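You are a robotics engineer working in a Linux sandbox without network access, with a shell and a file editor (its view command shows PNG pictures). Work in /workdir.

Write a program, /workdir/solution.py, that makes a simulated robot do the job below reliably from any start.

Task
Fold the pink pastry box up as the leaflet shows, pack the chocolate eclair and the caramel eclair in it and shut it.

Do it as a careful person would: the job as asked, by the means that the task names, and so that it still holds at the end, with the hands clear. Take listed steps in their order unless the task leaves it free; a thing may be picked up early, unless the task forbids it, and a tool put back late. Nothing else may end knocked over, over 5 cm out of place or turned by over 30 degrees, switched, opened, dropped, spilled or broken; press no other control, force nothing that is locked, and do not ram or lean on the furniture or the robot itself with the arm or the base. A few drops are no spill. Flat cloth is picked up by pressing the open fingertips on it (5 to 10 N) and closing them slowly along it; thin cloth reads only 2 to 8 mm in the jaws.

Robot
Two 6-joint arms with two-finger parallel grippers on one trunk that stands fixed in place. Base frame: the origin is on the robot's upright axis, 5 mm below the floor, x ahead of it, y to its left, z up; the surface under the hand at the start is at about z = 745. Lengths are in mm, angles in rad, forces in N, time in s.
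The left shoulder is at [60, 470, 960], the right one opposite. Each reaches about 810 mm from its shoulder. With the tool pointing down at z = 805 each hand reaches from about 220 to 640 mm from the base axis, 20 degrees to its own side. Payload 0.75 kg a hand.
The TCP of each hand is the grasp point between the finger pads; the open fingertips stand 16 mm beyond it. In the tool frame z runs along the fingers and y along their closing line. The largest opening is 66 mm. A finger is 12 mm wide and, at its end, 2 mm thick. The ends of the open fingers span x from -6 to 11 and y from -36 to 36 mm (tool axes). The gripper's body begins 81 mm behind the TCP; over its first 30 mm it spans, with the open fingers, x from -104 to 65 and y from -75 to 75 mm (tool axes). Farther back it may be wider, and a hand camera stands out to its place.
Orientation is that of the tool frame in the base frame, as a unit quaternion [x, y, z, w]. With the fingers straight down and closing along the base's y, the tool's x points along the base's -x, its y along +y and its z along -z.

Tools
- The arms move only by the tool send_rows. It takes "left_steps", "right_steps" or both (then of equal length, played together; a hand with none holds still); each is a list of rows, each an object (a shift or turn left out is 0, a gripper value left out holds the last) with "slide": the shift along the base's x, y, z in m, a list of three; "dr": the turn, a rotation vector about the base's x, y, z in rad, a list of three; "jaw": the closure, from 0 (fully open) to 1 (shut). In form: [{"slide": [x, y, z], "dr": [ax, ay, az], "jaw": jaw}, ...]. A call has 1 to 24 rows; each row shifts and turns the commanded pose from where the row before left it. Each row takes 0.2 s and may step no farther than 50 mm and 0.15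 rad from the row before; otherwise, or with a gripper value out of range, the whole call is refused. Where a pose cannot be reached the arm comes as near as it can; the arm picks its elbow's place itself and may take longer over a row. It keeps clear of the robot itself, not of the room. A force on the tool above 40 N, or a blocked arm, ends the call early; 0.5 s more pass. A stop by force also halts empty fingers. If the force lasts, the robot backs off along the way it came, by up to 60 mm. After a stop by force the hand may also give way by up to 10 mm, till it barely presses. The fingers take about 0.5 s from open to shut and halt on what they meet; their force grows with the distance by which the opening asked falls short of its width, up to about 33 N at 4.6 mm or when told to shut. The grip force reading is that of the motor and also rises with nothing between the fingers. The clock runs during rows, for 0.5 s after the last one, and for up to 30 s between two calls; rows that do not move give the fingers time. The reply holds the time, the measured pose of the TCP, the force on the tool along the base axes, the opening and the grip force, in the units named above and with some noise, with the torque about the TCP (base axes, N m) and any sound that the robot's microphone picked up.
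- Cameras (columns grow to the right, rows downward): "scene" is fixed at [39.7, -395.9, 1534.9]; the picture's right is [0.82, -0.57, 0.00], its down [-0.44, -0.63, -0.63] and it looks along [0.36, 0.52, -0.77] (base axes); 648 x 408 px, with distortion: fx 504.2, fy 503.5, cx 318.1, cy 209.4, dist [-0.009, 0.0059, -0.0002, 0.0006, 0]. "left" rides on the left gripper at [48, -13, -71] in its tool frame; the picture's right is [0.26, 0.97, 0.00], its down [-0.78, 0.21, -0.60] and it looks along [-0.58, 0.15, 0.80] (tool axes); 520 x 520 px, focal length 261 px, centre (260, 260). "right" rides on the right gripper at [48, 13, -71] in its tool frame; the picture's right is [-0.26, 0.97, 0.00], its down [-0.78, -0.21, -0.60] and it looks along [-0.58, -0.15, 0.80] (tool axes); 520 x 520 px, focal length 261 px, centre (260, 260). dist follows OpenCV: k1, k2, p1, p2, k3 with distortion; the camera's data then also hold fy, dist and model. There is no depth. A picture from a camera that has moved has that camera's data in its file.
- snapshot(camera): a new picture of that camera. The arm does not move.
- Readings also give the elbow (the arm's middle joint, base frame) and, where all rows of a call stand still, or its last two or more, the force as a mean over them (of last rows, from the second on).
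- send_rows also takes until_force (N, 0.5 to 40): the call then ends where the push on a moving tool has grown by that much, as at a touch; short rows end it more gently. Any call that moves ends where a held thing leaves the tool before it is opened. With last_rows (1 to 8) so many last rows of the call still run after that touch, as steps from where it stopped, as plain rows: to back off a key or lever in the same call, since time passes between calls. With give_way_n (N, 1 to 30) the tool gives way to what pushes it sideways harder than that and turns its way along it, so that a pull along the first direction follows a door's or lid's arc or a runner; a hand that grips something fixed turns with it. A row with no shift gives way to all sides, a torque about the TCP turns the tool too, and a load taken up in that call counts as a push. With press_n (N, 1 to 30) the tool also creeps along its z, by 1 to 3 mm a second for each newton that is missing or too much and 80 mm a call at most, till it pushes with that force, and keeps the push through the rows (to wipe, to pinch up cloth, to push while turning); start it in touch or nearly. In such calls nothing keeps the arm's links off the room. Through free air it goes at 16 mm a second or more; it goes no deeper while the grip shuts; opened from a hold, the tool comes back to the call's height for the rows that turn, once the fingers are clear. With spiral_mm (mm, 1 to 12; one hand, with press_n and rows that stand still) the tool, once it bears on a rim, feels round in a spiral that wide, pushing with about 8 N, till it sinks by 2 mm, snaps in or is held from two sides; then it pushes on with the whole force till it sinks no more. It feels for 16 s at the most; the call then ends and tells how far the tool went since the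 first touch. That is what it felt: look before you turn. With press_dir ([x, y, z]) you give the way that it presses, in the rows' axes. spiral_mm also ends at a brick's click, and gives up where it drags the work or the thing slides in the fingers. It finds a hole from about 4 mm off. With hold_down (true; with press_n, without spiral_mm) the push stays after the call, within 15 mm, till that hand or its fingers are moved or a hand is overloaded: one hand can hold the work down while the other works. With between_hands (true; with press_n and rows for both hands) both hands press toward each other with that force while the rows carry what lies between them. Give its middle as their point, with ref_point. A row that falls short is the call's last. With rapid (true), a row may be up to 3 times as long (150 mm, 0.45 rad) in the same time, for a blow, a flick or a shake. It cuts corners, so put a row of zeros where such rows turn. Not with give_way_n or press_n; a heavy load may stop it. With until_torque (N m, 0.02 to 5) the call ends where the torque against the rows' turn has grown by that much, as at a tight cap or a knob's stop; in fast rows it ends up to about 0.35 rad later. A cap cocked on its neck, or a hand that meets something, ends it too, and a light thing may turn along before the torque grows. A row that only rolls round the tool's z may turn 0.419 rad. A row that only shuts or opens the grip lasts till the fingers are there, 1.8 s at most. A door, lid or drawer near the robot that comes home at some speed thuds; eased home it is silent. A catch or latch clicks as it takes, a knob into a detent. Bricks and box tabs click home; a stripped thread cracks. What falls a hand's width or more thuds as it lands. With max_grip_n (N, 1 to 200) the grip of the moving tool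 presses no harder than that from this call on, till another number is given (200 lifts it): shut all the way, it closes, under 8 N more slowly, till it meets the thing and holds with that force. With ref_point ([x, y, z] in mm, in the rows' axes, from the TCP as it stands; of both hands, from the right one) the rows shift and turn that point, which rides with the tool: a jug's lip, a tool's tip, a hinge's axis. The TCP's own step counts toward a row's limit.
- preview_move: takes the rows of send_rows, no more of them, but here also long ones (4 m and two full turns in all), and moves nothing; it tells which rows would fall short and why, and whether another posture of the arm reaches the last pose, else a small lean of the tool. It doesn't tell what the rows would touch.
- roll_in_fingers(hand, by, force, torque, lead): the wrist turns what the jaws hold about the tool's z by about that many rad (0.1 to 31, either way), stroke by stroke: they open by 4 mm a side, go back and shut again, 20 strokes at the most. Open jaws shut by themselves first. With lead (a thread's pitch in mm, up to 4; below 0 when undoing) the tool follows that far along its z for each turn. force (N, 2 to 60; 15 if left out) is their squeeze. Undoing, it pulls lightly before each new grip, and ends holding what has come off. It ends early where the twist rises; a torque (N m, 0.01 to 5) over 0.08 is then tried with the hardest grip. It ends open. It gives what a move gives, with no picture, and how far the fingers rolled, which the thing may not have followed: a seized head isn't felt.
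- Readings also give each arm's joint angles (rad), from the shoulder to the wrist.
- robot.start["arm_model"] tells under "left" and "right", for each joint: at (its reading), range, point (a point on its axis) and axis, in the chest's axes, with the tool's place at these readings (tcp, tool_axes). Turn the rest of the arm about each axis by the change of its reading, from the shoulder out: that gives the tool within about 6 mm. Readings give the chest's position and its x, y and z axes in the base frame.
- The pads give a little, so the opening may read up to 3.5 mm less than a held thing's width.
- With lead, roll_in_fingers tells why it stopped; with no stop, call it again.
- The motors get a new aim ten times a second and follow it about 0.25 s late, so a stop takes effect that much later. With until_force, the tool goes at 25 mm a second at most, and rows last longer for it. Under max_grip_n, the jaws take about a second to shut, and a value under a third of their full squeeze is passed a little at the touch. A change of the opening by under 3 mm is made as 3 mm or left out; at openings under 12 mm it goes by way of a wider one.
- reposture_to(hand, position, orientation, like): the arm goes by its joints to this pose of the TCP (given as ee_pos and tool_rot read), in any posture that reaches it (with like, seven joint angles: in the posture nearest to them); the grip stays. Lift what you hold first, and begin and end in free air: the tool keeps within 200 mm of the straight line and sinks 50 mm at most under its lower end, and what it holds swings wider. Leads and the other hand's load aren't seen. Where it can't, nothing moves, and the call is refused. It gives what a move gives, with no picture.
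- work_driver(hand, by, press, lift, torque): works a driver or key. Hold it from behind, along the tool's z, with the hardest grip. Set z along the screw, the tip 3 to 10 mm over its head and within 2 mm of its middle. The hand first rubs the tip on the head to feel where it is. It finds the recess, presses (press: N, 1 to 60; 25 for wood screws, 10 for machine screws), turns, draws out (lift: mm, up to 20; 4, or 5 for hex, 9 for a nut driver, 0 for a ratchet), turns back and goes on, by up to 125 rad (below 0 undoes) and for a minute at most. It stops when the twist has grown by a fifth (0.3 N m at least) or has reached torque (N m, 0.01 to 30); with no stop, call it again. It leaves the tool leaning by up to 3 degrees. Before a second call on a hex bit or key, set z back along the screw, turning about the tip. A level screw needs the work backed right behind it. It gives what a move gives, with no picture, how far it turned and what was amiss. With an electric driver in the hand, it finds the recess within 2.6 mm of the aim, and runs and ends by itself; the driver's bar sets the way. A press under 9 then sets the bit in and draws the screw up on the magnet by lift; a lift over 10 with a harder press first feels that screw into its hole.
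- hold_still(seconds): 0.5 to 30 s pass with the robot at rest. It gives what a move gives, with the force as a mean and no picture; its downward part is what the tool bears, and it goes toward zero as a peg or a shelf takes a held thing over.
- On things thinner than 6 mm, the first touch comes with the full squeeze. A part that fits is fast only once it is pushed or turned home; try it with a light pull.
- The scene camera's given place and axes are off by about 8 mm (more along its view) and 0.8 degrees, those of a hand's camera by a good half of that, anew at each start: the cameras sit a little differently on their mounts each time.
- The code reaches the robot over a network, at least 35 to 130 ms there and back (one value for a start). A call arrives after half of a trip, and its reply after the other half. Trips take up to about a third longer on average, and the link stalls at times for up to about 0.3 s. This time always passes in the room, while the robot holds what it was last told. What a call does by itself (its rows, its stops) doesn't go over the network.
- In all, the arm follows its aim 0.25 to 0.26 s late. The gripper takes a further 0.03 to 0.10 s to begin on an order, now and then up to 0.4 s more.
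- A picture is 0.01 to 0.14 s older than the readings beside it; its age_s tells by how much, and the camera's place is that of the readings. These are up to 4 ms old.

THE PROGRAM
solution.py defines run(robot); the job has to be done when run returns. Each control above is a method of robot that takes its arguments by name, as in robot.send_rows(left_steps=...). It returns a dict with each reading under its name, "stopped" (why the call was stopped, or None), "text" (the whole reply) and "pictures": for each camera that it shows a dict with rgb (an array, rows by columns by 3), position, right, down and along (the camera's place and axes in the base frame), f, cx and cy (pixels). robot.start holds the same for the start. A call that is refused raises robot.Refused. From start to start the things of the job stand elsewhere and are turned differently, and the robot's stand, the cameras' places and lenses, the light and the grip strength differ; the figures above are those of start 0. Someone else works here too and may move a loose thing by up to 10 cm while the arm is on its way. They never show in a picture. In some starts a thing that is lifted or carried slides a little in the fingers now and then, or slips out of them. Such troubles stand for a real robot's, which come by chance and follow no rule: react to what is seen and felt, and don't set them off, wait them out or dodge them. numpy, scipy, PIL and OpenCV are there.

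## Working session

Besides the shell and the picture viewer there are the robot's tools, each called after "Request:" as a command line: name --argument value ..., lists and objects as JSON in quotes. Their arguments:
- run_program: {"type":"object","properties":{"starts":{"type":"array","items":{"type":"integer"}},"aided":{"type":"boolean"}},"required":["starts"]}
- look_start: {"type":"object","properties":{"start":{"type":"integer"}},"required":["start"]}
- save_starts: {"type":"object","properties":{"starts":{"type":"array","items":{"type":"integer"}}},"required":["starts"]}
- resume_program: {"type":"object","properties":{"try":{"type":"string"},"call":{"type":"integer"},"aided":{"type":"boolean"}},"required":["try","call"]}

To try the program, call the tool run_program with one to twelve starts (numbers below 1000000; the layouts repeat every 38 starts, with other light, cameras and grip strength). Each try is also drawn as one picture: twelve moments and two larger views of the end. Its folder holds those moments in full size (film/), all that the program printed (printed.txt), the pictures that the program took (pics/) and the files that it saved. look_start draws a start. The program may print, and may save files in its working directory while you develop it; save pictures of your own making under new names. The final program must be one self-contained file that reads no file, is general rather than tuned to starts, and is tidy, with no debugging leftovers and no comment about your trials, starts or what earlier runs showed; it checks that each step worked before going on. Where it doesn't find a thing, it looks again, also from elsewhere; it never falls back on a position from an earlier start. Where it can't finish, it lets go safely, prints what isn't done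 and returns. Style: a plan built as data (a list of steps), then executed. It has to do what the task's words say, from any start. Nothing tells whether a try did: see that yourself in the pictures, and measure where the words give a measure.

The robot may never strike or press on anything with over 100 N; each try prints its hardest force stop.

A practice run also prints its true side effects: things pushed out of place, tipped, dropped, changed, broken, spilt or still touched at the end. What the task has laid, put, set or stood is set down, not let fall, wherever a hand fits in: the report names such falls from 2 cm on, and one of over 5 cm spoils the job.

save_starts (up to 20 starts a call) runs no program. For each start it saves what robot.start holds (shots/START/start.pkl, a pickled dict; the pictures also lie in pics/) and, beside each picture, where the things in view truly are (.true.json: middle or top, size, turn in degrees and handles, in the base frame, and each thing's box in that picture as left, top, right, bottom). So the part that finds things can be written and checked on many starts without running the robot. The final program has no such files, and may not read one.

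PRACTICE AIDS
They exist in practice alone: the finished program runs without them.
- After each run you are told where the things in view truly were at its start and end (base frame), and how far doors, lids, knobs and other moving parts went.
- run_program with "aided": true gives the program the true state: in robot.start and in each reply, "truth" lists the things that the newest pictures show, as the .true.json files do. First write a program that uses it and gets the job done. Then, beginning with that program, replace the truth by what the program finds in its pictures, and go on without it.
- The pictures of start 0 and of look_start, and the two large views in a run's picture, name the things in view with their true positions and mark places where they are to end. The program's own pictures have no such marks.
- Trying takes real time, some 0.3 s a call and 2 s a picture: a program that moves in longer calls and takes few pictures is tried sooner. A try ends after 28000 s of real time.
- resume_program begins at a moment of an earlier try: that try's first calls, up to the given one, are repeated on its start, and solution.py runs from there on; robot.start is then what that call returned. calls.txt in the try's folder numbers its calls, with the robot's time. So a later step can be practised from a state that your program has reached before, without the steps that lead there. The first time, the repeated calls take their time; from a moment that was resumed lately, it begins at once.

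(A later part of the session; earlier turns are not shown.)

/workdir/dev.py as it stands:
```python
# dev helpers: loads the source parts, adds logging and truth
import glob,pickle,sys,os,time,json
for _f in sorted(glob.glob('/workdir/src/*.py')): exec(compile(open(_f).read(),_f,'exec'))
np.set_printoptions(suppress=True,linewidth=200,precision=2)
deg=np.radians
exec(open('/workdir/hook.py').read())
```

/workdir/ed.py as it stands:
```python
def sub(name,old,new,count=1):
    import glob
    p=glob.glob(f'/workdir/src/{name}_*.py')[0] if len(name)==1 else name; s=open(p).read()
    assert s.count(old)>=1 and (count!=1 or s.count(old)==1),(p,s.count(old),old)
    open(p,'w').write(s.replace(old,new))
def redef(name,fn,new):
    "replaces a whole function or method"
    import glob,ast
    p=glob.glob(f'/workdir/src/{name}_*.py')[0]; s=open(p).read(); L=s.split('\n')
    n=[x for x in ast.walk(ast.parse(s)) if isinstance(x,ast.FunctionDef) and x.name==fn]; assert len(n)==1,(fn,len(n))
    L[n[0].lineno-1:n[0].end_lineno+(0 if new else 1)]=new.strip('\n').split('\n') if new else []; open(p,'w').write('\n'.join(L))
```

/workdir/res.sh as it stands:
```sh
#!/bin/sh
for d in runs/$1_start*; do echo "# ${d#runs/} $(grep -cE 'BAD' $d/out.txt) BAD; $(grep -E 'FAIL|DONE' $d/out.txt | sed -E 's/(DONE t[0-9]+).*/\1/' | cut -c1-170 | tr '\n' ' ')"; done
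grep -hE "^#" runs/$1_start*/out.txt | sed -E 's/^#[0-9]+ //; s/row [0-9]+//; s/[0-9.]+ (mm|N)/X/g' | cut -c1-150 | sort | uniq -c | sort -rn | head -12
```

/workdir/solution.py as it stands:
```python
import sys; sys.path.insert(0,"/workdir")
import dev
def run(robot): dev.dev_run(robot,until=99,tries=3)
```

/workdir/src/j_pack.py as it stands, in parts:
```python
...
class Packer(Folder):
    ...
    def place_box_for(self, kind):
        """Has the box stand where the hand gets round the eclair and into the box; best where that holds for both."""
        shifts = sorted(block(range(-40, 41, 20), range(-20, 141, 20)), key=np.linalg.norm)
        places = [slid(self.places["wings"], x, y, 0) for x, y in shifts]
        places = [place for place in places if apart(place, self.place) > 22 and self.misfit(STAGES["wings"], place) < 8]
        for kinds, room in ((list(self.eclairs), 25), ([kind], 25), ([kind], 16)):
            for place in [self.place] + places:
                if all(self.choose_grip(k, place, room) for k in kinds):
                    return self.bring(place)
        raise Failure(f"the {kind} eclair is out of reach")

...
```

```bash
cd /workdir && ./res.sh 067; grep -l "would meet" runs/067*/log.txt; for f in $(grep -l "would meet" runs/067*/log.txt); do echo $f; grep -n "would meet" $f | cut -c1-260; done
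```

```text
# 067_start194 2 BAD; DONE t1027 
# 067_start195 0 BAD; DONE t941 
# 067_start196 0 BAD; DONE t1001 
# 067_start198 0 BAD; DONE t907 
# 067_start199 0 BAD; DONE t985 
# 067_start200 4 BAD; DONE t999 
# 067_start201 0 BAD; DONE t998 
# 067_start202 0 BAD; DONE t1027 
# 067_start203 0 BAD; DONE t962 
# 067_start204 0 BAD; DONE t933 
# 067_start205 0 BAD; DONE t984 
# 067_start206 3 BAD; DONE t966 
     19 fold_side:284 tuck_side:258 push_tab:241 heard : click
      6 raise_front:126 stopped : stopped in  (left hand): the held thing left the tool; the commanded pose is now the measured one
      4 fold_side:284 tuck_side:258 push_tab:242 heard : click
      3 fold_wing:321 present_lid:312 bring:165 hold_front:100 left hand out of reach, approached as far as the arm can :  (row 1: the arm would meet the robo
      2 fold_wing:321 present_lid:312 bring:165 hold_front:104 left hand out of reach, approached as far as the arm can :  (row 1: the arm would meet the robo
      1 swing_lid:383 lower_lid:367 stopped : stopped in  (right hand): the held thing left the tool; the commanded pose is now the measured one
      1 survey:110 stand_by:99 travel:62 travel:256 right hand out of reach, approached as far as the arm can :  (row 10: the arm can't take that pose from th
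      1 survey:110 stand_by:99 travel:62 travel:256 left hand out of reach, approached as far as the arm can :  (row 10: the arm can't take that pose from thi
      1 raise_front:120 pin_down:88 reach:57 travel:62 travel:256 right hand out of reach, approached as far as the arm can :  (row 18: the arm can't take tha
      1 pack:129 carry_over:106 pick_up:85 hover:68 place_box_for:50 bring:166 carry:159 left hand out of reach, approached as far as the arm can :  (row 17: 
      1 fold_wing:321 present_lid:312 bring:165 hold_front:103 left hand out of reach, approached as far as the arm can :  (row 1: the arm would meet the robo
      1 fold_wing:321 present_lid:312 bring:165 hold_front:100 left hand out of reach, approached as far as the arm can :  (row 4: the arm would meet the robo
runs/067_start201/log.txt
runs/067_start201/log.txt
271:#353 pack:129 carry_over:106 pick_up:85 hover:68 place_box_for:50 bring:166 carry:159 left hand out of reach, approached as far as the arm can : row 17 (row 17: the arm would meet the robot's body; short by 6.0 mm and 0.017 rad)
314:#409 fold_wing:321 present_lid:312 bring:165 hold_front:100 left hand out of reach, approached as far as the arm can : row 4 (row 4: the arm would meet the robot's body; short by 8.0 mm and 0.0 rad)
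316:#410 fold_wing:321 present_lid:312 bring:165 hold_front:100 left hand out of reach, approached as far as the arm can : row 1 (row 1: the arm would meet the robot's body; short by 11.0 mm and 0.0 rad)
318:#411 fold_wing:321 present_lid:312 bring:165 hold_front:100 left hand out of reach, approached as far as the arm can : row 1 (row 1: the arm would meet the robot's body; short by 11.0 mm and 0.0 rad)
320:#412 fold_wing:321 present_lid:312 bring:165 hold_front:100 left hand out of reach, approached as far as the arm can : row 1 (row 1: the arm would meet the robot's body; short by 10.0 mm and 0.0 rad)
323:#414 fold_wing:321 present_lid:312 bring:165 hold_front:103 left hand out of reach, approached as far as the arm can : row 1 (row 1: the arm would meet the robot's body; short by 8.0 mm and 0.0 rad)
325:#415 fold_wing:321 present_lid:312 bring:165 hold_front:104 left hand out of reach, approached as far as the arm can : row 1 (row 1: the arm would meet the robot's body; short by 7.0 mm and 0.017 rad)
327:#416 fold_wing:321 present_lid:312 bring:165 hold_front:104 left hand out of reach, approached as far as the arm can : row 1 (row 1: the arm would meet the robot's body; short by 13.0 mm and 0.017 rad)
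```

```bash
cd /workdir && cat src/*.py > /tmp/all.py && awk '{ if (length($0)>130) c++; if (length($0)>140) d++; if (length($0)>120) e++ } END {print e, c, d}' /tmp/all.py; python -m pyflakes /tmp/all.py 2>&1 | head; python - <<'E'
import ast,re,collections
s=open('/tmp/all.py').read()
t=ast.parse(s)
names=set()
for n in ast.walk(t):
    if isinstance(n,(ast.FunctionDef,ast.ClassDef)): names.add(n.name)
    if isinstance(n,ast.Name) and isinstance(n.ctx,ast.Store): names.add(n.id)
    if isinstance(n,ast.Attribute) and isinstance(n.ctx,ast.Store): names.add(n.attr)
    if isinstance(n,ast.alias): names.add(n.asname or n.name)
    if isinstance(n,ast.arg): names.add(n.arg)
for n in sorted(names):
    if len(re.findall(r'\b'+re.escape(n)+r'\b',s))<2: print('unused',n)
E
```

```text
102 41 8
python3.13: No module named pyflakes
```

```bash
cd /workdir && sed -n 262,330p runs/067_start201/log.txt | cut -c1-230; cat arr2.py
```

```text
#343 t615 fold_side:285 press_ridge:267 reach:57 travel:62 travel:256 | r[79 -5 80] e[0.6 -0.4 1.6] F[13 -5 0] g0.0
#344 t616 fold_side:285 press_ridge:269 | r[79 -4 60] e[1 0.6 0.3] F[9 -6 12] g0.0 ro=90 ri=96
#345 t618 fold_side:285 press_ridge:272 | r[79 -16 89] e[0.7 -1.1 -1.2] F[-13 6 -2] g0.0
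#346 t620 fold_side:288 look:192 peer:74 travel:62 travel:256 | r[27 -42 185] e[0.8 -0.8 -2] F[-14 7 2] g66.0
look#349 fold_side:288 look:192 1s sh0.86 n161 moved[-1 1]1 err[-1 5]0 rt=91/83
== 15 pack the chocolate eclair call 350 t620 at [407 133]-91
#351 t626 pack:129 carry_over:106 pick_up:85 hover:68 place_box_for:50 bring:164 stand_by:99 travel:62 travel:256 | r[344 -82 252] e[-0.3 -0.1 -0.1] F[-5 4 1] g66.0
#352 t627 pack:129 carry_over:106 pick_up:85 hover:68 place_box_for:50 bring:166 carry:157 | l[-17 -53 37] e[-2.3 0.6 -0.7] F[-0 1 -5] g2.4 box[402 133 -91 0] d[-0 -5]
#353 t631 pack:129 carry_over:106 pick_up:85 hover:68 place_box_for:50 bring:166 carry:159 | l[-18 -52 37] e[-2.8 1 -1] F[-7 -3 7] g2.4 box[307 21 -89 0] d[-1 -5]
#353 pack:129 carry_over:106 pick_up:85 hover:68 place_box_for:50 bring:166 carry:159 left hand out of reach, approached as far as the arm can : row 17 (row 17: the arm would meet the robot's body; short by 6.0 mm and 0.017 rad)
#354 t633 pack:129 carry_over:106 pick_up:85 hover:68 place_box_for:50 bring:167 let_go:142 | l[-17 -54 36] e[0.9 -2 -1.1] F[-3 -1 -0] g23.7
#355 t635 pack:129 carry_over:106 pick_up:85 hover:68 place_box_for:50 bring:167 let_go:143 | l[-16 -55 71] e[1.4 -2.4 -6.2] F[5 3 -4] g23.7
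#356 t635 pack:129 carry_over:106 pick_up:85 hover:68 place_box_for:50 bring:168 look:191 stand_by:99 travel:62 travel:234 anchor:81 |
#357 t641 pack:129 carry_over:106 pick_up:85 hover:68 place_box_for:50 bring:168 look:191 stand_by:99 travel:62 travel:256 | l[-270 8 252] e[-0.3 -0.4 0] F[1 -1 -4] g65.4
#358 t644 pack:129 carry_over:106 pick_up:85 hover:68 place_box_for:50 bring:168 look:192 peer:74 travel:62 travel:256 | r[10 -30 181] e[-0.2 1.2 0.7] F[7 -2 -1] g66.0
look#361 pack:129 carry_over:106 pick_up:85 hover:68 place_box_for:50 bring:168 look:192 0s sh0.80 n235 moved[-1 -1]1 err[-1 5]-0 rt=90/83 ri=90/96
#362 t650 pack:129 carry_over:106 pick_up:85 hover:70 travel:62 travel:256 | r[155 115 109] e[-1.1 -0.9 0.9] F[6 -7 -0] g66.0
#363 t652 pack:129 carry_over:106 pick_up:85 hover:70 travel:62 travel:256 | r[191 134 74] e[-0.2 -0.4 1.2] F[6 -7 1] g66.0
#365 t654 pack:129 carry_over:106 pick_up:88 | r[190 132 13] e[0 -0.2 0.3] F[-1 2 3] g55.5
#366 t656 pack:129 carry_over:106 pick_up:89 | r[190 132 12] e[-0.2 0.2 -0.6] F[-0 1 2] g30.3
#367 t658 pack:129 carry_over:106 pick_up:90 |
#368 t659 pack:129 carry_over:106 pick_up:92 | r[190 132 52] e[-0.1 -0.2 -0.5] F[0 0 -4] g29.7
#369 t665 pack:129 carry_over:110 reach:57 travel:62 travel:256 | r[-0 2 84] e[-0.4 -0.7 0.6] F[7 -2 1] g29.7
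look#372 pack:129 carry_over:112 0s sh0.75 n123 moved[0 -0]-0 err[-0 5]-0 rt=90/83 ri=90/96
#373 t668 pack:129 carry_over:122 release_at:97 | r[-1 19 36] e[-0.8 -0.8 0.1] F[6 -3 2] g29.7
#374 t669 pack:129 carry_over:122 release_at:98 | r[-0 26 18] e[-0 -0.7 0.6] F[6 -2 2] g29.7
#375 t670 pack:129 carry_over:122 release_at:99 | r[-2 27 19] e[-2.1 0.6 1.3] F[4 -2 2] g35.7
#376 t671 pack:129 carry_over:122 release_at:101 |
#377 t673 pack:129 carry_over:122 release_at:102 | r[-0 2 82] e[-0.2 -0.5 -0.6] F[-6 3 -4] g35.7
#378 t675 pack:129 carry_over:123 | r[-1 -15 98] e[-1.4 0.4 1.3] F[6 -4 0] g35.7
#379 t676 pack:129 carry_over:124 | r[-1 -15 98] e[-1.1 0.2 1.5] F[3 -1 0] g65.7
look#382 pack:130 lies_in_box:23 look:186 1s sh0.72 n161 moved[-1 -0]-0 err[-1 5]-0 rt=90/83 ri=90/96
== 16 pack the caramel eclair call 384 t676 at [311 21]-89
#385 t683 pack:129 carry_over:106 pick_up:85 hover:70 travel:62 travel:256 | r[262 158 74] e[-0.6 0 1.2] F[-1 -1 3] g65.7
#387 t685 pack:129 carry_over:106 pick_up:88 | r[263 162 13] e[1.7 -0.9 -0.1] F[0 1 2] g55.8
#388 t688 pack:129 carry_over:106 pick_up:89 | r[263 162 12] e[1.5 -1.1 -0.8] F[-1 -0 2] g30.0
#389 t689 pack:129 carry_over:106 pick_up:90 |
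#390 t690 pack:129 carry_over:106 pick_up:92 | r[262 163 52] e[0.4 -0.4 -0.7] F[0 -0 -5] g30.0
#391 t698 pack:129 carry_over:110 reach:57 travel:62 travel:256 | r[1 -12 87] e[1.2 0.5 1] F[7 -3 1] g30.0
look#394 pack:129 carry_over:112 1s sh0.69 n111 moved[1 -0]-0 err[0 5]-0 rt=90/83 ri=90/96
#395 t701 pack:129 carry_over:122 release_at:97 | r[0 -14 37] e[0.4 -1.1 1.3] F[-1 1 2] g30.0
#396 t702 pack:129 carry_over:122 release_at:98 | r[0 -14 16] e[0.4 -0.8 -0.4] F[-2 1 2] g30.0
#397 t704 pack:129 carry_over:122 release_at:99 | r[1 -13 16] e[0.6 -0.3 -0.4] F[0 -0 2] g36.0 box[302 19 -90 0] d[1 -9]
#398 t705 pack:129 carry_over:122 release_at:101 |
#399 t707 pack:129 carry_over:122 release_at:102 | r[-0 -13 86] e[-0.1 -0.4 -0] F[-0 1 -3] g36.0
#400 t708 pack:129 carry_over:123 | r[-1 -15 97] e[-0.6 -0 0.9] F[1 -1 -4] g36.0
#401 t708 pack:129 carry_over:124 | r[-1 -16 99] e[-0.9 -0.6 2.2] F[0 1 -4] g66.0
look#404 pack:130 lies_in_box:23 look:186 1s sh0.71 n157 moved[0 -4]-1 err[-0 5]-0 rt=90/83 ri=90/96
== 17 fold the lid's left wing call 406 t708 at [307 19]-90
#407 t714 fold_wing:321 present_lid:312 bring:164 stand_by:99 travel:62 travel:256 | r[230 13 252] e[0.1 -1.5 -0] F[-4 4 1] g66.0
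#408 t719 fold_wing:321 present_lid:312 bring:165 hold_front:99 reach:57 travel:62 travel:256 | l[-15 -51 77] e[-0.4 0.2 -0.5] F[1 1 1] g24.0
#409 t721 fold_wing:321 present_lid:312 bring:165 hold_front:100 | l[-15 -53 46] e[0 -1.4 7.5] F[-4 -3 4] g24.0
#409 fold_wing:321 present_lid:312 bring:165 hold_front:100 left hand out of reach, approached as far as the arm can : row 4 (row 4: the arm would meet the robot's body; short by 8.0 mm and 0.0 rad)
#410 t722 fold_wing:321 present_lid:312 bring:165 hold_front:100 | l[-14 -52 46] e[0.7 -0.8 7.7] F[-4 -3 2] g15.9
#410 fold_wing:321 present_lid:312 bring:165 hold_front:100 left hand out of reach, approached as far as the arm can : row 1 (row 1: the arm would meet the robot's body; short by 11.0 mm and 0.0 rad)
#411 t723 fold_wing:321 present_lid:312 bring:165 hold_front:100 | l[-15 -53 45] e[0.3 -1.3 7] F[-4 -3 3] g7.8
#411 fold_wing:321 present_lid:312 bring:165 hold_front:100 left hand out of reach, approached as far as the arm can : row 1 (row 1: the arm would meet the robot's body; short by 11.0 mm and 0.0 rad)
#412 t724 fold_wing:321 present_lid:312 bring:165 hold_front:100 | l[-14 -52 45] e[0.7 -0.7 7.1] F[-3 -2 3] g2.4
#412 fold_wing:321 present_lid:312 bring:165 hold_front:100 left hand out of reach, approached as far as the arm can : row 1 (row 1: the arm would meet the robot's body; short by 10.0 mm and 0.0 rad)
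#413 t725 fold_wing:321 present_lid:312 bring:165 hold_front:102 check_grip:81 |
#414 t726 fold_wing:321 present_lid:312 bring:165 hold_front:103 |
#414 fold_wing:321 present_lid:312 bring:165 hold_front:103 left hand out of reach, approached as far as the arm can : row 1 (row 1: the arm would meet the robot's body; short by 8.0 mm and 0.0 rad)
#415 t726 fold_wing:321 present_lid:312 bring:165 hold_front:104 | l[-14 -52 45] e[-0 0 0] F[-3 -2 4] g2.4
#415 fold_wing:321 present_lid:312 bring:165 hold_front:104 left hand out of reach, approached as far as the arm can : row 1 (row 1: the arm would meet the robot's body; short by 7.0 mm and 0.017 rad)
#416 t727 fold_wing:321 present_lid:312 bring:165 hold_front:104 |
#416 fold_wing:321 present_lid:312 bring:165 hold_front:104 left hand out of reach, approached as far as the arm can : row 1 (row 1: the arm would meet the robot's body; short by 13.0 mm and 0.017 rad)
#417 t728 fold_wing:321 present_lid:312 bring:166 carry:157 | l[-14 -52 45] e[0.6 0.4 0.2] F[-2 -2 -0] g2.4
#418 t730 fold_wing:321 present_lid:312 bring:166 carry:159 | l[-11 -54 44] e[3.8 -1.9 -0.6] F[-8 -7 15] g2.4 box[343 -4 -90 0] d[4 -9] lid=-22
#419 t732 fold_wing:321 present_lid:312 bring:167 let_go:142 | l[-12 -52 44] e[2.4 0.7 -1.1] F[0 0 -3] g24.0
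from arr import *
import dev
dev.find_eclair=lambda v,k,p,r:p; dev.shows_eclair=lambda *a:True
A.view=lambda *a,**k:None
A.look_at_tray=lambda s:setattr(s,'eclairs',{k:s.tray@T for k,T in s.rel.items() if k not in s.packed})
for s in map(int,sys.argv[1:]):
    b,T=make(s); o=[s]; t=time.time()
    if len(b.eclairs)<2: pr(s,'no truth'); continue
    try:
        b.rig.quick=True; b.make_room(); b.rig.quick=False; o+=['by',b.tray_moved[:2].round()]; b.place=b.places['walls']; b.angles.update(ERECT); b.rig.quick=True
        for h in HANDS: b.stand_by(h)
        b.rig.quick=False; b.hold_front(LEFT,15); o+=[pl(b.place)]
        for k in KINDS: b.pack(k); o+=[k[:4],pl(b.place)]
        b.rig.quick=True
        for h in HANDS: b.stand_by(h)
        b.rig.quick=False
        b.place=b.places['lid']; b.angles.update({'lid':90,'flap':90,'left wing':95,'right wing':95}); b.return_tray(); o+=['end',pl(b.place)]
    except Failure as e: o+=[e,[f'{f.name}:{f.lineno}' for f in traceback.extract_tb(e.__traceback__)][1:-1]]
    pr(*o,b.rig.warn or '',round(time.time()-t)); sys.stdout.flush()
```

```bash
cd /workdir && python - <<'E'
from ed import *
sub('j','range(-40, 41, 20), range(-20, 141, 20)','range(-20, 61, 20), range(-20, 141, 20)')
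E
(timeout 560 python arr2.py $(seq 0 18) > a0.txt 2>&1 &) ; timeout 560 python arr2.py $(seq 19 37) > a1.txt 2>&1; sleep 5; cat a0.txt a1.txt | cut -c1-200
```

```text
0 by [0 0] [400 135]-94 choc [332 0]-90 cara [332 0]-90 end [388 25]-97 6
1 by [50 -110] [395 95]-92 choc [352 0]-90 cara [352 0]-90 end [386 120]-92 10
2 by [-40 -70] [395 95]-92 choc [332 20]-90 cara [332 20]-90 end [382 0]-92 9
3 by [10 -160] [395 95]-92 choc [332 0]-90 cara [332 0]-90 end [387 130]-92 9
4 by [0 0] [395 95]-92 choc [352 0]-90 cara [352 0]-90 end [382 0]-92 5
5 by [0 0] [395 50]-90 choc [395 50]-90 cara [395 50]-90 end [382 0]-92 5
6 by [0 0] [395 50]-90 choc [395 50]-90 cara [395 50]-90 end [382 0]-92 4
7 by [0 0] [395 50]-90 choc [395 50]-90 cara [395 50]-90 end [382 0]-92 5
8 by [0 0] [395 95]-92 choc [352 0]-90 cara [352 0]-90 end [382 0]-92 4
9 by [-10 -30] [395 50]-90 choc [395 50]-90 cara [395 50]-90 end [382 0]-92 6
10 by [0 0] [400 135]-94 choc [352 0]-90 cara [352 0]-90 end [382 0]-92 3
11 by [20 -30] [400 135]-94 choc [392 40]-90 cara [392 40]-90 end [390 45]-97 5
12 by [10 -30] [395 95]-92 choc [352 0]-90 cara [352 0]-90 end [382 0]-92 6
13 by [0 0] [400 135]-94 choc [352 0]-90 cara [352 0]-90 end [382 0]-92 3
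14 by [0 0] [400 135]-94 choc [352 0]-90 cara [352 0]-90 end [382 0]-92 3
15 by [-60 -110] [395 95]-92 choc [352 0]-90 cara [352 0]-90 end [382 0]-92 8
16 by [0 -50] [395 95]-92 choc [352 0]-90 cara [352 0]-90 end [383 20]-92 8
17 by [0 0] [395 95]-92 choc [352 0]-90 cara [352 0]-90 end [382 0]-92 5
18 by [0 0] [395 50]-90 choc [395 50]-90 cara [395 50]-90 end [382 0]-92 4
19 by [40 -190] [395 95]-92 choc [352 0]-90 cara [352 0]-90 end [390 220]-92 9
20 by [50 0] [395 50]-90 choc [395 50]-90 cara [395 50]-90 end [382 0]-92 6
21 by [0 0] [395 95]-92 choc [352 0]-90 cara [352 0]-90 end [382 0]-92 3
22 by [40 0] [395 95]-92 choc [352 0]-90 cara [352 0]-90 end [382 0]-92 4
23 by [0 0] [395 50]-90 choc [395 50]-90 cara [395 50]-90 end [382 0]-92 7
24 by [20 -20] [400 135]-94 choc [352 0]-90 cara [352 0]-90 end [382 0]-92 5
25 by [0 0] [395 95]-92 choc [352 0]-90 cara [352 0]-90 end [382 0]-92 6
26 by [0 0] [395 50]-90 choc [395 50]-90 cara [395 50]-90 end [382 0]-92 6
27 by [60 -0] [395 50]-90 choc [395 50]-90 cara [395 50]-90 end [382 0]-92 5
28 by [60 -150] [395 95]-92 choc [352 0]-90 cara [352 0]-90 end [387 140]-92 9
29 by [30 -30] [395 95]-92 choc [352 0]-90 cara [352 0]-90 end [383 20]-92 7
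30 by [-40 -120] [400 135]-94 choc [352 0]-90 cara [352 0]-90 end [385 90]-92 4
31 by [30 -100] [400 135]-94 choc [352 0]-90 cara [352 0]-90 end [385 90]-92 7
32 by [50 -70] [400 135]-94 choc [352 0]-90 cara [352 0]-90 end [382 0]-92 3
33 by [50 -100] [395 50]-90 choc [395 50]-90 cara [395 50]-90 end [384 60]-92 7
34 by [0 0] [400 135]-94 choc [352 0]-90 cara [352 0]-90 end [388 25]-97 7
35 by [10 -30] [400 135]-94 choc [332 20]-90 cara [332 20]-90 end [388 25]-97 8
36 by [0 0] [395 50]-90 choc [395 50]-90 cara [395 50]-90 end [382 0]-92 6
37 by [-40 -150] [395 50]-90 choc [395 50]-90 cara [395 50]-90 end [382 0]-92 7
```

```bash
cd /workdir && cat src/*.py > solution.py && python -c "import solution; print(len(solution.PLAN))" && cp -r src old/src_068
```

```text
24
```

Request:
run_program --starts '[207,208,210,211,212,213,214,215,217,218,219,221]'

```text
start 207: the program ran to its end; ended at 921 s after 495 calls; force stops 0; side effects: none; picture: runs/068_start207/film.png
truly, at the start (base frame, mm): pink pastry box middle [386.0, 147.0, 747.0], turned -75.0 degrees; chocolate eclair middle [409.0, -290.0, 763.0], turned 84.0 degrees; pink pastry box inside top [390.0, 149.0, 749.0], turned -75.0 degrees; caramel eclair middle [484.0, -295.0, 763.0], turned 88.0 degrees; pink pastry box front wall middle [310.0, 126.0, 747.0], turned to 0.0 degrees (shut 90.0, open 0.0); pink pastry box right front ear middle [339.0, 28.0, 747.0], turned to -0.0 degrees (shut 90.0, open 0.0); pink pastry box right outer wall middle [416.0, 40.0, 747.0], turned to -0.0 degrees (shut 90.0, open 0.0); pink pastry box right wall top middle [424.0, 11.0, 747.0], turned to -0.0 degrees (shut 90.0, open 0.0); pink pastry box left front ear middle [284.0,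 225.0, 747.0], turned to -0.0 degrees (shut 90.0, open 0.0); pink pastry box back wall middle [462.0, 169.0, 747.0], turned to -0.0 degrees (shut 90.0, open 0.0); pink pastry box left outer wall middle [356.0, 254.0, 747.0], turned to -0.0 degrees (shut 90.0, open 0.0); pink pastry box right inner wall middle [432.0, -18.0, 747.0], turned to -0.0 degrees (shut 90.0, open 0.0); pink pastry box right back ear middle [488.0, 70.0, 747.0], turned to 0.0 degrees (shut 90.0, open 0.0); pink pastry box left wall top middle [348.0, 284.0, 747.0], turned to -0.0 degrees (shut 90.0, open 0.0); pink pastry box left back ear middle [434.0, 267.0, 747.0], turned to 0.0 degrees (shut 90.0, open 0.0); pink pastry box left inner wall middle [340.0, 313.0, 747.0], turned to -0.0 degrees (shut 90.0, open 0.0)
truly, at the end (base frame, mm): pink pastry box right wall top middle [379.0, -84.0, 803.0], turned to 79.6 degrees (shut 90.0, open 0.0); pink pastry box right outer wall middle [379.0, -88.0, 775.0], turned to 89.6 degrees (shut 90.0, open 0.0); pink pastry box right inner wall middle [379.0, -80.0, 777.0], turned to 99.5 degrees (shut 90.0, open 0.0); pink pastry box right lid wing middle [381.0, -73.0, 781.0], turned to 100.0 degrees (shut 90.0, open 0.0); white eclair tray middle [447.0, -293.0, 750.0], turned -4.0 degrees; pink pastry box lid middle [382.0, -4.0, 800.0], turned to 91.5 degrees (shut 90.0, open 0.0); pink pastry box left wall top middle [383.0, 76.0, 803.0], turned to 83.5 degrees (shut 90.0, open 0.0); pink pastry box front wall middle [329.0, -3.0, 775.0], turned to 89.3 degrees (shut 90.0, open 0.0); pink pastry box tuck flap middle [332.0, -3.0, 774.0], turned to 88.0 degrees (shut 90.0, open 0.0); pink pastry box left outer wall middle [383.0, 79.0, 775.0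], turned to 89.5 degrees (shut 90.0, open 0.0); pink pastry box left inner wall middle [383.0, 72.0, 777.0], turned to 95.7 degrees (shut 90.0, open 0.0); pink pastry box left lid wing middle [383.0, 63.0, 781.0], turned to 103.3 degrees (shut 90.0, open 0.0); pink pastry box back wall middle [432.0, -5.0, 775.0], turned to 91.2 degrees (shut 90.0, open 0.0)
truly, parts that move: pink pastry box front wall turns from 90 (shut) to 0 (open) degrees: 0 at the start, 0 to 90 on the way, 89.3 at the end; pink pastry box right front ear turns from 90 (shut) to 0 (open) degrees: -0 at the start, -9.9 to 157.4 on the way, 89.4 at the end; pink pastry box right outer wall turns from 90 (shut) to 0 (open) degrees: -0 at the start, -0 to 90.5 on the way, 89.6 at the end; pink pastry box right wall top turns from 90 (shut) to 0 (open) degrees: -0 at the start, -0 to 98.2 on the way, 79.6 at the end; pink pastry box left front ear turns from 90 (shut) to 0 (open) degrees: -0 at the start, -0 to 157.2 on the way, 89.4 at the end; pink pastry box back wall turns from 90 (shut) to 0 (open) degrees: -0 at the start, -0 to 152.9 on the way, 91.2 at the end; pink pastry box left outer wall turns from 90 (shut) to 0 (open) degrees: -0 at the start, -0 to 90.5 on the way, 89.5 at the end; pink pastry box right inner wall turns from 90 (shut) to 0 (open) degrees: -0 at the start, -0 to 110.1 on the way, 99.5 at the end

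start 208: the program ran to its end; ended at 1075 s after 551 calls; force stops 0; side effects: none; picture: runs/068_start208/film.png
truly, at the start (base frame, mm): pink pastry box middle [311.0, 150.0, 741.0], turned -66.0 degrees; chocolate eclair middle [435.0, -331.0, 756.0], turned -90.0 degrees; pink pastry box inside top [315.0, 151.0, 743.0], turned -66.0 degrees; caramel eclair middle [359.0, -333.0, 756.0], turned -86.0 degrees; pink pastry box back wall middle [383.0, 183.0, 741.0], turned to -0.0 degrees (shut 90.0, open 0.0); pink pastry box right back ear middle [424.0, 89.0, 741.0], turned to 0.0 degrees (shut 90.0, open 0.0); pink pastry box lid middle [453.0, 215.0, 741.0], turned to -0.0 degrees (shut 90.0, open 0.0); pink pastry box right lid wing middle [492.0, 131.0, 741.0], turned to 0.0 degrees (shut 90.0, open 0.0); pink pastry box right outer wall middle [357.0, 49.0, 741.0], turned to -0.0 degrees (shut 90.0, open 0.0); pink pastry box left back ear middle [339.0, 275.0, 741.0], turned to 0.0 degrees (shut 90.0, open 0.0); pink pastry box right wall top middle [370.0, 21.0, 741.0], turned to -0.0 degrees (shut 90.0, open 0.0); pink pastry box left lid wing middle [416.0, 299.0, 741.0], turned to 0.0 degrees (shut 90.0, open 0.0); pink pastry box front wall middle [239.0, 117.0, 741.0], turned to 0.0 degrees (shut 90.0, open 0.0); pink pastry box left outer wall middle [265.0, 251.0, 741.0], turned to -0.0 degrees (shut 90.0, open 0.0); pink pastry box tuck flap middle [520.0, 245.0, 741.0], turned to -0.0 degrees (shut 90.0, open 0.0); pink pastry box right inner wall middle [382.0, -7.0, 741.0], turned to -0.0 degrees (shut 90.0, open 0.0)
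truly, at the end (base frame, mm): pink pastry box right wall top middle [379.0, -86.0, 796.0], turned to 91.0 degrees (shut 90.0, open 0.0); pink pastry box right outer wall middle [379.0, -90.0, 769.0], turned to 89.5 degrees (shut 90.0, open 0.0); pink pastry box right lid wing middle [380.0, -75.0, 774.0], turned to 100.3 degrees (shut 90.0, open 0.0); pink pastry box right inner wall middle [379.0, -83.0, 769.0], turned to 88.3 degrees (shut 90.0, open 0.0); white eclair tray middle [397.0, -332.0, 744.0], turned -178.0 degrees; pink pastry box lid middle [381.0, -6.0, 794.0], turned to 91.5 degrees (shut 90.0, open 0.0); pink pastry box left wall top middle [383.0, 74.0, 796.0], turned to 88.9 degrees (shut 90.0, open 0.0); pink pastry box front wall middle [329.0, -5.0, 768.0], turned to 89.3 degrees (shut 90.0, open 0.0); pink pastry box tuck flap middle [332.0, -5.0, 767.0], turned to 88.0 degrees (shut 90.0, open 0.0); pink pastry box left outer wall middle [383.0, 77.0, 769.0], turned to 89.5 degrees (shut 90.0, open 0.0); pink pastry box left inner wall middle [383.0, 70.0, 770.0], turned to 90.4 degrees (shut 90.0, open 0.0); pink pastry box left lid wing middle [383.0, 61.0, 774.0], turned to 103.3 degrees (shut 90.0, open 0.0); pink pastry box back wall middle [432.0, -7.0, 769.0], turned to 91.2 degrees (shut 90.0, open 0.0); leaflet middle [644.0, 293.0, 872.0], turned -77.0 degrees
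truly, parts that move: pink pastry box back wall turns from 90 (shut) to 0 (open) degrees: -0 at the start, -0 to 150.2 on the way, 91.2 at the end; pink pastry box right back ear turns from 90 (shut) to 0 (open) degrees: 0 at the start, -35.1 to 153.4 on the way, 89.4 at the end; pink pastry box lid turns from 90 (shut) to 0 (open) degrees: -0 at the start, -48.5 to 91.5 on the way, 91.5 at the end; pink pastry box right lid wing turns from 90 (shut) to 0 (open) degrees: 0 at the start, 0 to 172 on the way, 100.3 at the end; pink pastry box right outer wall turns from 90 (shut) to 0 (open) degrees: -0 at the start, -0 to 90.6 on the way, 89.5 at the end; pink pastry box left back ear turns from 90 (shut) to 0 (open) degrees: 0 at the start, -35.1 to 150.2 on the way, 89.4 at the end; pink pastry box right wall top turns from 90 (shut) to 0 (open) degrees: -0 at the start, -0 to 98.3 on the way, 91 at the end; pink pastry box left lid wing turns from 90 (shut) to 0 (open) degrees: 0 at the start, -10.7 to 172 on the way, 103.3 at the end
Could not pack the chocolate eclair: the chocolate eclair is not in the fingers.

start 210: the program ran to its end; ended at 980 s after 528 calls; force stops 0; side effects: none; picture: runs/068_start210/film.png
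truly, at the start (base frame, mm): pink pastry box middle [319.0, -28.0, 743.0], turned -115.0 degrees; chocolate eclair middle [262.0, -361.0, 758.0], turned -172.0 degrees; pink pastry box inside top [323.0, -30.0, 744.0], turned -115.0 degrees; caramel eclair middle [248.0, -286.0, 758.0], turned -168.0 degrees; pink pastry box front wall middle [248.0, 5.0, 743.0], turned to 0.0 degrees (shut 90.0, open 0.0); pink pastry box right outer wall middle [272.0, -129.0, 743.0], turned to -0.0 degrees (shut 90.0, open 0.0); pink pastry box right front ear middle [205.0, -88.0, 743.0], turned to -0.0 degrees (shut 90.0, open 0.0); pink pastry box back wall middle [391.0, -62.0, 743.0], turned to -0.0 degrees (shut 90.0, open 0.0); pink pastry box right wall top middle [259.0, -157.0, 743.0], turned to -0.0 degrees (shut 90.0, open 0.0); pink pastry box right back ear middle [346.0, -154.0, 743.0], turned to 0.0 degrees (shut 90.0, open 0.0); pink pastry box left front ear middle [292.0, 97.0, 743.0], turned to -0.0 degrees (shut 90.0, open 0.0); pink pastry box left outer wall middle [366.0, 72.0, 743.0], turned to -0.0 degrees (shut 90.0, open 0.0); pink pastry box right inner wall middle [246.0, -184.0, 743.0], turned to -0.0 degrees (shut 90.0, open 0.0); pink pastry box left back ear middle [433.0, 31.0, 743.0], turned to 0.0 degrees (shut 90.0, open 0.0); pink pastry box left wall top middle [379.0, 100.0, 743.0], turned to -0.0 degrees (shut 90.0, open 0.0); pink pastry box lid middle [461.0, -95.0, 743.0], turned to -0.0 degrees (shut 90.0, open 0.0)
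truly, at the end (base frame, mm): pink pastry box right wall top middle [384.0, -85.0, 798.0], turned to 87.1 degrees (shut 90.0, open 0.0); pink pastry box right outer wall middle [384.0, -88.0, 771.0], turned to 89.5 degrees (shut 90.0, open 0.0); pink pastry box right inner wall middle [384.0, -81.0, 772.0], turned to 92.2 degrees (shut 90.0, open 0.0); pink pastry box right lid wing middle [385.0, -73.0, 776.0], turned to 100.1 degrees (shut 90.0, open 0.0); white eclair tray middle [259.0, -324.0, 745.0], turned 100.0 degrees; pink pastry box lid middle [383.0, -5.0, 796.0], turned to 91.5 degrees (shut 90.0, open 0.0); pink pastry box left wall top middle [380.0, 75.0, 798.0], turned to 89.2 degrees (shut 90.0, open 0.0); pink pastry box front wall middle [330.0, -6.0, 770.0], turned to 89.3 degrees (shut 90.0, open 0.0); pink pastry box tuck flap middle [333.0, -6.0, 769.0], turned to 88.1 degrees (shut 90.0, open 0.0); pink pastry box left outer wall middle [380.0, 79.0, 771.0], turned to 89.5 degrees (shut 90.0, open 0.0); pink pastry box left inner wall middle [380.0, 72.0, 771.0], turned to 90.1 degrees (shut 90.0, open 0.0); pink pastry box left lid wing middle [381.0, 63.0, 776.0], turned to 103.3 degrees (shut 90.0, open 0.0); pink pastry box back wall middle [433.0, -4.0, 771.0], turned to 91.2 degrees (shut 90.0, open 0.0); leaflet middle [626.0, -239.0, 874.0], turned -112.0 degrees
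truly, parts that move: pink pastry box front wall turns from 90 (shut) to 0 (open) degrees: 0 at the start, 0 to 90.1 on the way, 89.3 at the end; pink pastry box right outer wall turns from 90 (shut) to 0 (open) degrees: -0 at the start, -0 to 90.5 on the way, 89.5 at the end; pink pastry box right front ear turns from 90 (shut) to 0 (open) degrees: -0 at the start, -6.7 to 156.3 on the way, 89.4 at the end; pink pastry box back wall turns from 90 (shut) to 0 (open) degrees: -0 at the start, -0 to 151.9 on the way, 91.2 at the end; pink pastry box right wall top turns from 90 (shut) to 0 (open) degrees: -0 at the start, -0 to 98.3 on the way, 87.1 at the end; pink pastry box right back ear turns from 90 (shut) to 0 (open) degrees: 0 at the start, -41.2 to 157.7 on the way, 89.4 at the end; pink pastry box left front ear turns from 90 (shut) to 0 (open) degrees: -0 at the start, -0 to 159.5 on the way, 89.4 at the end; pink pastry box left outer wall turns from 90 (shut) to 0 (open) degrees: -0 at the start, -0 to 90.5 on the way, 89.5 at the end

start 211: the program ran to its end; ended at 922 s after 503 calls; force stops 0; side effects: none; picture: runs/068_start211/film.png
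truly, at the start (base frame, mm): pink pastry box middle [307.0, 107.0, 751.0], turned -53.0 degrees; chocolate eclair middle [332.0, -311.0, 766.0], turned 170.0 degrees; pink pastry box inside top [311.0, 109.0, 752.0], turned -53.0 degrees; caramel eclair middle [342.0, -236.0, 766.0], turned 174.0 degrees; pink pastry box right outer wall middle [374.0, 18.0, 751.0], turned to -0.0 degrees (shut 90.0, open 0.0); pink pastry box back wall middle [371.0, 154.0, 751.0], turned to -0.0 degrees (shut 90.0, open 0.0); pink pastry box right back ear middle [431.0, 72.0, 751.0], turned to 0.0 degrees (shut 90.0, open 0.0); pink pastry box right wall top middle [393.0, -7.0, 751.0], turned to -0.0 degrees (shut 90.0, open 0.0); pink pastry box front wall middle [245.0, 59.0, 751.0], turned to 0.0 degrees (shut 90.0, open 0.0); pink pastry box right front ear middle [307.0, -22.0, 751.0], turned to -0.0 degrees (shut 90.0, open 0.0); pink pastry box right inner wall middle [411.0, -31.0, 751.0], turned to -0.0 degrees (shut 90.0, open 0.0); white eclair tray middle [337.0, -273.0, 753.0], turned 82.0 degrees; pink pastry box right lid wing middle [488.0, 128.0, 751.0], turned to 0.0 degrees (shut 90.0, open 0.0); pink pastry box lid middle [432.0, 201.0, 751.0], turned to -0.0 degrees (shut 90.0, open 0.0); pink pastry box left outer wall middle [241.0, 195.0, 751.0], turned to -0.0 degrees (shut 90.0, open 0.0); pink pastry box left back ear middle [308.0, 235.0, 751.0], turned to 0.0 degrees (shut 90.0, open 0.0)
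truly, at the end (base frame, mm): pink pastry box right wall top middle [382.0, -91.0, 806.0], turned to 80.4 degrees (shut 90.0, open 0.0); white eclair tray middle [337.0, -273.0, 753.0], turned 82.0 degrees; pink pastry box right outer wall middle [382.0, -94.0, 778.0], turned to 89.6 degrees (shut 90.0, open 0.0); pink pastry box right inner wall middle [382.0, -87.0, 780.0], turned to 98.8 degrees (shut 90.0, open 0.0); pink pastry box right lid wing middle [383.0, -79.0, 784.0], turned to 100.4 degrees (shut 90.0, open 0.0); pink pastry box lid middle [384.0, -11.0, 803.0], turned to 91.5 degrees (shut 90.0, open 0.0); pink pastry box left wall top middle [385.0, 69.0, 806.0], turned to 81.0 degrees (shut 90.0, open 0.0); pink pastry box front wall middle [332.0, -10.0, 778.0], turned to 89.3 degrees (shut 90.0, open 0.0); pink pastry box tuck flap middle [335.0, -10.0, 777.0], turned to 88.0 degrees (shut 90.0, open 0.0); pink pastry box left outer wall middle [385.0, 73.0, 778.0], turned to 89.6 degrees (shut 90.0, open 0.0); pink pastry box left inner wall middle [385.0, 66.0, 780.0], turned to 98.1 degrees (shut 90.0, open 0.0); pink pastry box left lid wing middle [385.0, 57.0, 784.0], turned to 103.3 degrees (shut 90.0, open 0.0); pink pastry box back wall middle [434.0, -12.0, 778.0], turned to 91.2 degrees (shut 90.0, open 0.0); leaflet middle [683.0, 70.0, 882.0], turned -105.0 degrees
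truly, parts that move: pink pastry box right outer wall turns from 90 (shut) to 0 (open) degrees: -0 at the start, -0 to 90.6 on the way, 89.6 at the end; pink pastry box back wall turns from 90 (shut) to 0 (open) degrees: -0 at the start, -0 to 149.5 on the way, 91.2 at the end; pink pastry box right back ear turns from 90 (shut) to 0 (open) degrees: 0 at the start, -32.3 to 149.4 on the way, 89.5 at the end; pink pastry box right wall top turns from 90 (shut) to 0 (open) degrees: -0 at the start, -0 to 92.2 on the way, 80.4 at the end; pink pastry box front wall turns from 90 (shut) to 0 (open) degrees: 0 at the start, 0 to 90.2 on the way, 89.3 at the end; pink pastry box right front ear turns from 90 (shut) to 0 (open) degrees: -0 at the start, -10.4 to 165.8 on the way, 89.4 at the end; pink pastry box right inner wall turns from 90 (shut) to 0 (open) degrees: -0 at the start, -0 to 109.5 on the way, 98.8 at the end; pink pastry box right lid wing turns from 90 (shut) to 0 (open) degrees: 0 at the start, 0 to 172 on the way, 100.4 at the end

start 212: the program ran to its end; ended at 960 s after 498 calls; force stops 0; side effects: none; picture: runs/068_start212/film.png
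truly, at the start (base frame, mm): pink pastry box middle [357.0, 88.0, 749.0], turned -91.0 degrees; chocolate eclair middle [231.0, -293.0, 764.0], turned 112.0 degrees; pink pastry box inside top [361.0, 88.0, 750.0], turned -91.0 degrees; caramel eclair middle [300.0, -262.0, 764.0], turned 116.0 degrees; white eclair tray middle [266.0, -277.0, 751.0], turned 24.0 degrees; pink pastry box front wall middle [278.0, 90.0, 749.0], turned to 0.0 degrees (shut 90.0, open 0.0); pink pastry box right front ear middle [277.0, -12.0, 749.0], turned to -0.0 degrees (shut 90.0, open 0.0); pink pastry box right outer wall middle [354.0, -23.0, 749.0], turned to -0.0 degrees (shut 90.0, open 0.0); leaflet middle [631.0, -188.0, 880.0], turned -130.0 degrees; pink pastry box left front ear middle [281.0, 192.0, 749.0], turned to -0.0 degrees (shut 90.0, open 0.0); pink pastry box right wall top middle [354.0, -53.0, 749.0], turned to -0.0 degrees (shut 90.0, open 0.0); pink pastry box back wall middle [436.0, 87.0, 749.0], turned to -0.0 degrees (shut 90.0, open 0.0); pink pastry box left outer wall middle [359.0, 199.0, 749.0], turned to -0.0 degrees (shut 90.0, open 0.0); pink pastry box right inner wall middle [353.0, -83.0, 749.0], turned to -0.0 degrees (shut 90.0, open 0.0); pink pastry box right back ear middle [432.0, -15.0, 749.0], turned to 0.0 degrees (shut 90.0, open 0.0); pink pastry box left wall top middle [359.0, 230.0, 749.0], turned to -0.0 degrees (shut 90.0, open 0.0)
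truly, at the end (base frame, mm): pink pastry box right wall top middle [375.0, -87.0, 804.0], turned to 88.6 degrees (shut 90.0, open 0.0); white eclair tray middle [292.0, -276.0, 751.0], turned 25.0 degrees; pink pastry box right outer wall middle [375.0, -91.0, 776.0], turned to 89.5 degrees (shut 90.0, open 0.0); pink pastry box right inner wall middle [376.0, -83.0, 777.0], turned to 90.6 degrees (shut 90.0, open 0.0); pink pastry box right lid wing middle [377.0, -75.0, 782.0], turned to 100.2 degrees (shut 90.0, open 0.0); pink pastry box lid middle [379.0, -7.0, 801.0], turned to 91.5 degrees (shut 90.0, open 0.0); pink pastry box left wall top middle [382.0, 73.0, 804.0], turned to 85.9 degrees (shut 90.0, open 0.0); pink pastry box front wall middle [327.0, -5.0, 776.0], turned to 89.3 degrees (shut 90.0, open 0.0); pink pastry box tuck flap middle [330.0, -5.0, 775.0], turned to 88.0 degrees (shut 90.0, open 0.0); pink pastry box left outer wall middle [382.0, 76.0, 776.0], turned to 89.5 degrees (shut 90.0, open 0.0); pink pastry box left inner wall middle [382.0, 69.0, 778.0], turned to 93.3 degrees (shut 90.0, open 0.0); pink pastry box back wall middle [430.0, -9.0, 776.0], turned to 91.2 degrees (shut 90.0, open 0.0); pink pastry box left lid wing middle [382.0, 60.0, 782.0], turned to 103.3 degrees (shut 90.0, open 0.0); leaflet middle [631.0, -188.0, 880.0], turned -130.0 degrees
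truly, parts that move: pink pastry box front wall turns from 90 (shut) to 0 (open) degrees: 0 at the start, 0 to 90 on the way, 89.3 at the end; pink pastry box right front ear turns from 90 (shut) to 0 (open) degrees: -0 at the start, -3.6 to 162.5 on the way, 89.4 at the end; pink pastry box right outer wall turns from 90 (shut) to 0 (open) degrees: -0 at the start, -0 to 90.5 on the way, 89.5 at the end; pink pastry box left front ear turns from 90 (shut) to 0 (open) degrees: -0 at the start, -0 to 158.6 on the way, 89.4 at the end; pink pastry box right wall top turns from 90 (shut) to 0 (open) degrees: -0 at the start, -0.1 to 88.7 on the way, 88.6 at the end; pink pastry box back wall turns from 90 (shut) to 0 (open) degrees: -0 at the start, -0 to 148.7 on the way, 91.2 at the end; pink pastry box left outer wall turns from 90 (shut) to 0 (open) degrees: -0 at the start, -0 to 90.5 on the way, 89.5 at the end; pink pastry box right inner wall turns from 90 (shut) to 0 (open) degrees: -0 at the start, -0 to 109.3 on the way, 90.6 at the end

start 213: the program ran to its end; ended at 925 s after 494 calls; force stops 0; side effects: none; picture: runs/068_start213/film.png
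truly, at the start (base frame, mm): pink pastry box middle [376.0, 117.0, 740.0], turned -76.0 degrees; chocolate eclair middle [506.0, -279.0, 755.0], turned 61.0 degrees; pink pastry box inside top [380.0, 118.0, 741.0], turned -76.0 degrees; caramel eclair middle [573.0, -312.0, 755.0], turned 65.0 degrees; pink pastry box back wall middle [453.0, 136.0, 740.0], turned to -0.0 degrees (shut 90.0, open 0.0); pink pastry box left outer wall middle [349.0, 225.0, 740.0], turned to -0.0 degrees (shut 90.0, open 0.0); pink pastry box left back ear middle [427.0, 235.0, 740.0], turned to 0.0 degrees (shut 90.0, open 0.0); pink pastry box front wall middle [299.0, 98.0, 740.0], turned to 0.0 degrees (shut 90.0, open 0.0); pink pastry box left wall top middle [342.0, 255.0, 740.0], turned to -0.0 degrees (shut 90.0, open 0.0); pink pastry box left front ear middle [276.0, 198.0, 740.0], turned to -0.0 degrees (shut 90.0, open 0.0); pink pastry box lid middle [528.0, 155.0, 740.0], turned to -0.0 degrees (shut 90.0, open 0.0); pink pastry box right back ear middle [476.0, 36.0, 740.0], turned to 0.0 degrees (shut 90.0, open 0.0); pink pastry box right outer wall middle [402.0, 9.0, 740.0], turned to -0.0 degrees (shut 90.0, open 0.0); pink pastry box left inner wall middle [335.0, 284.0, 740.0], turned to -0.0 degrees (shut 90.0, open 0.0); pink pastry box left lid wing middle [506.0, 244.0, 740.0], turned to 0.0 degrees (shut 90.0, open 0.0); pink pastry box right front ear middle [325.0, -1.0, 740.0], turned to -0.0 degrees (shut 90.0, open 0.0)
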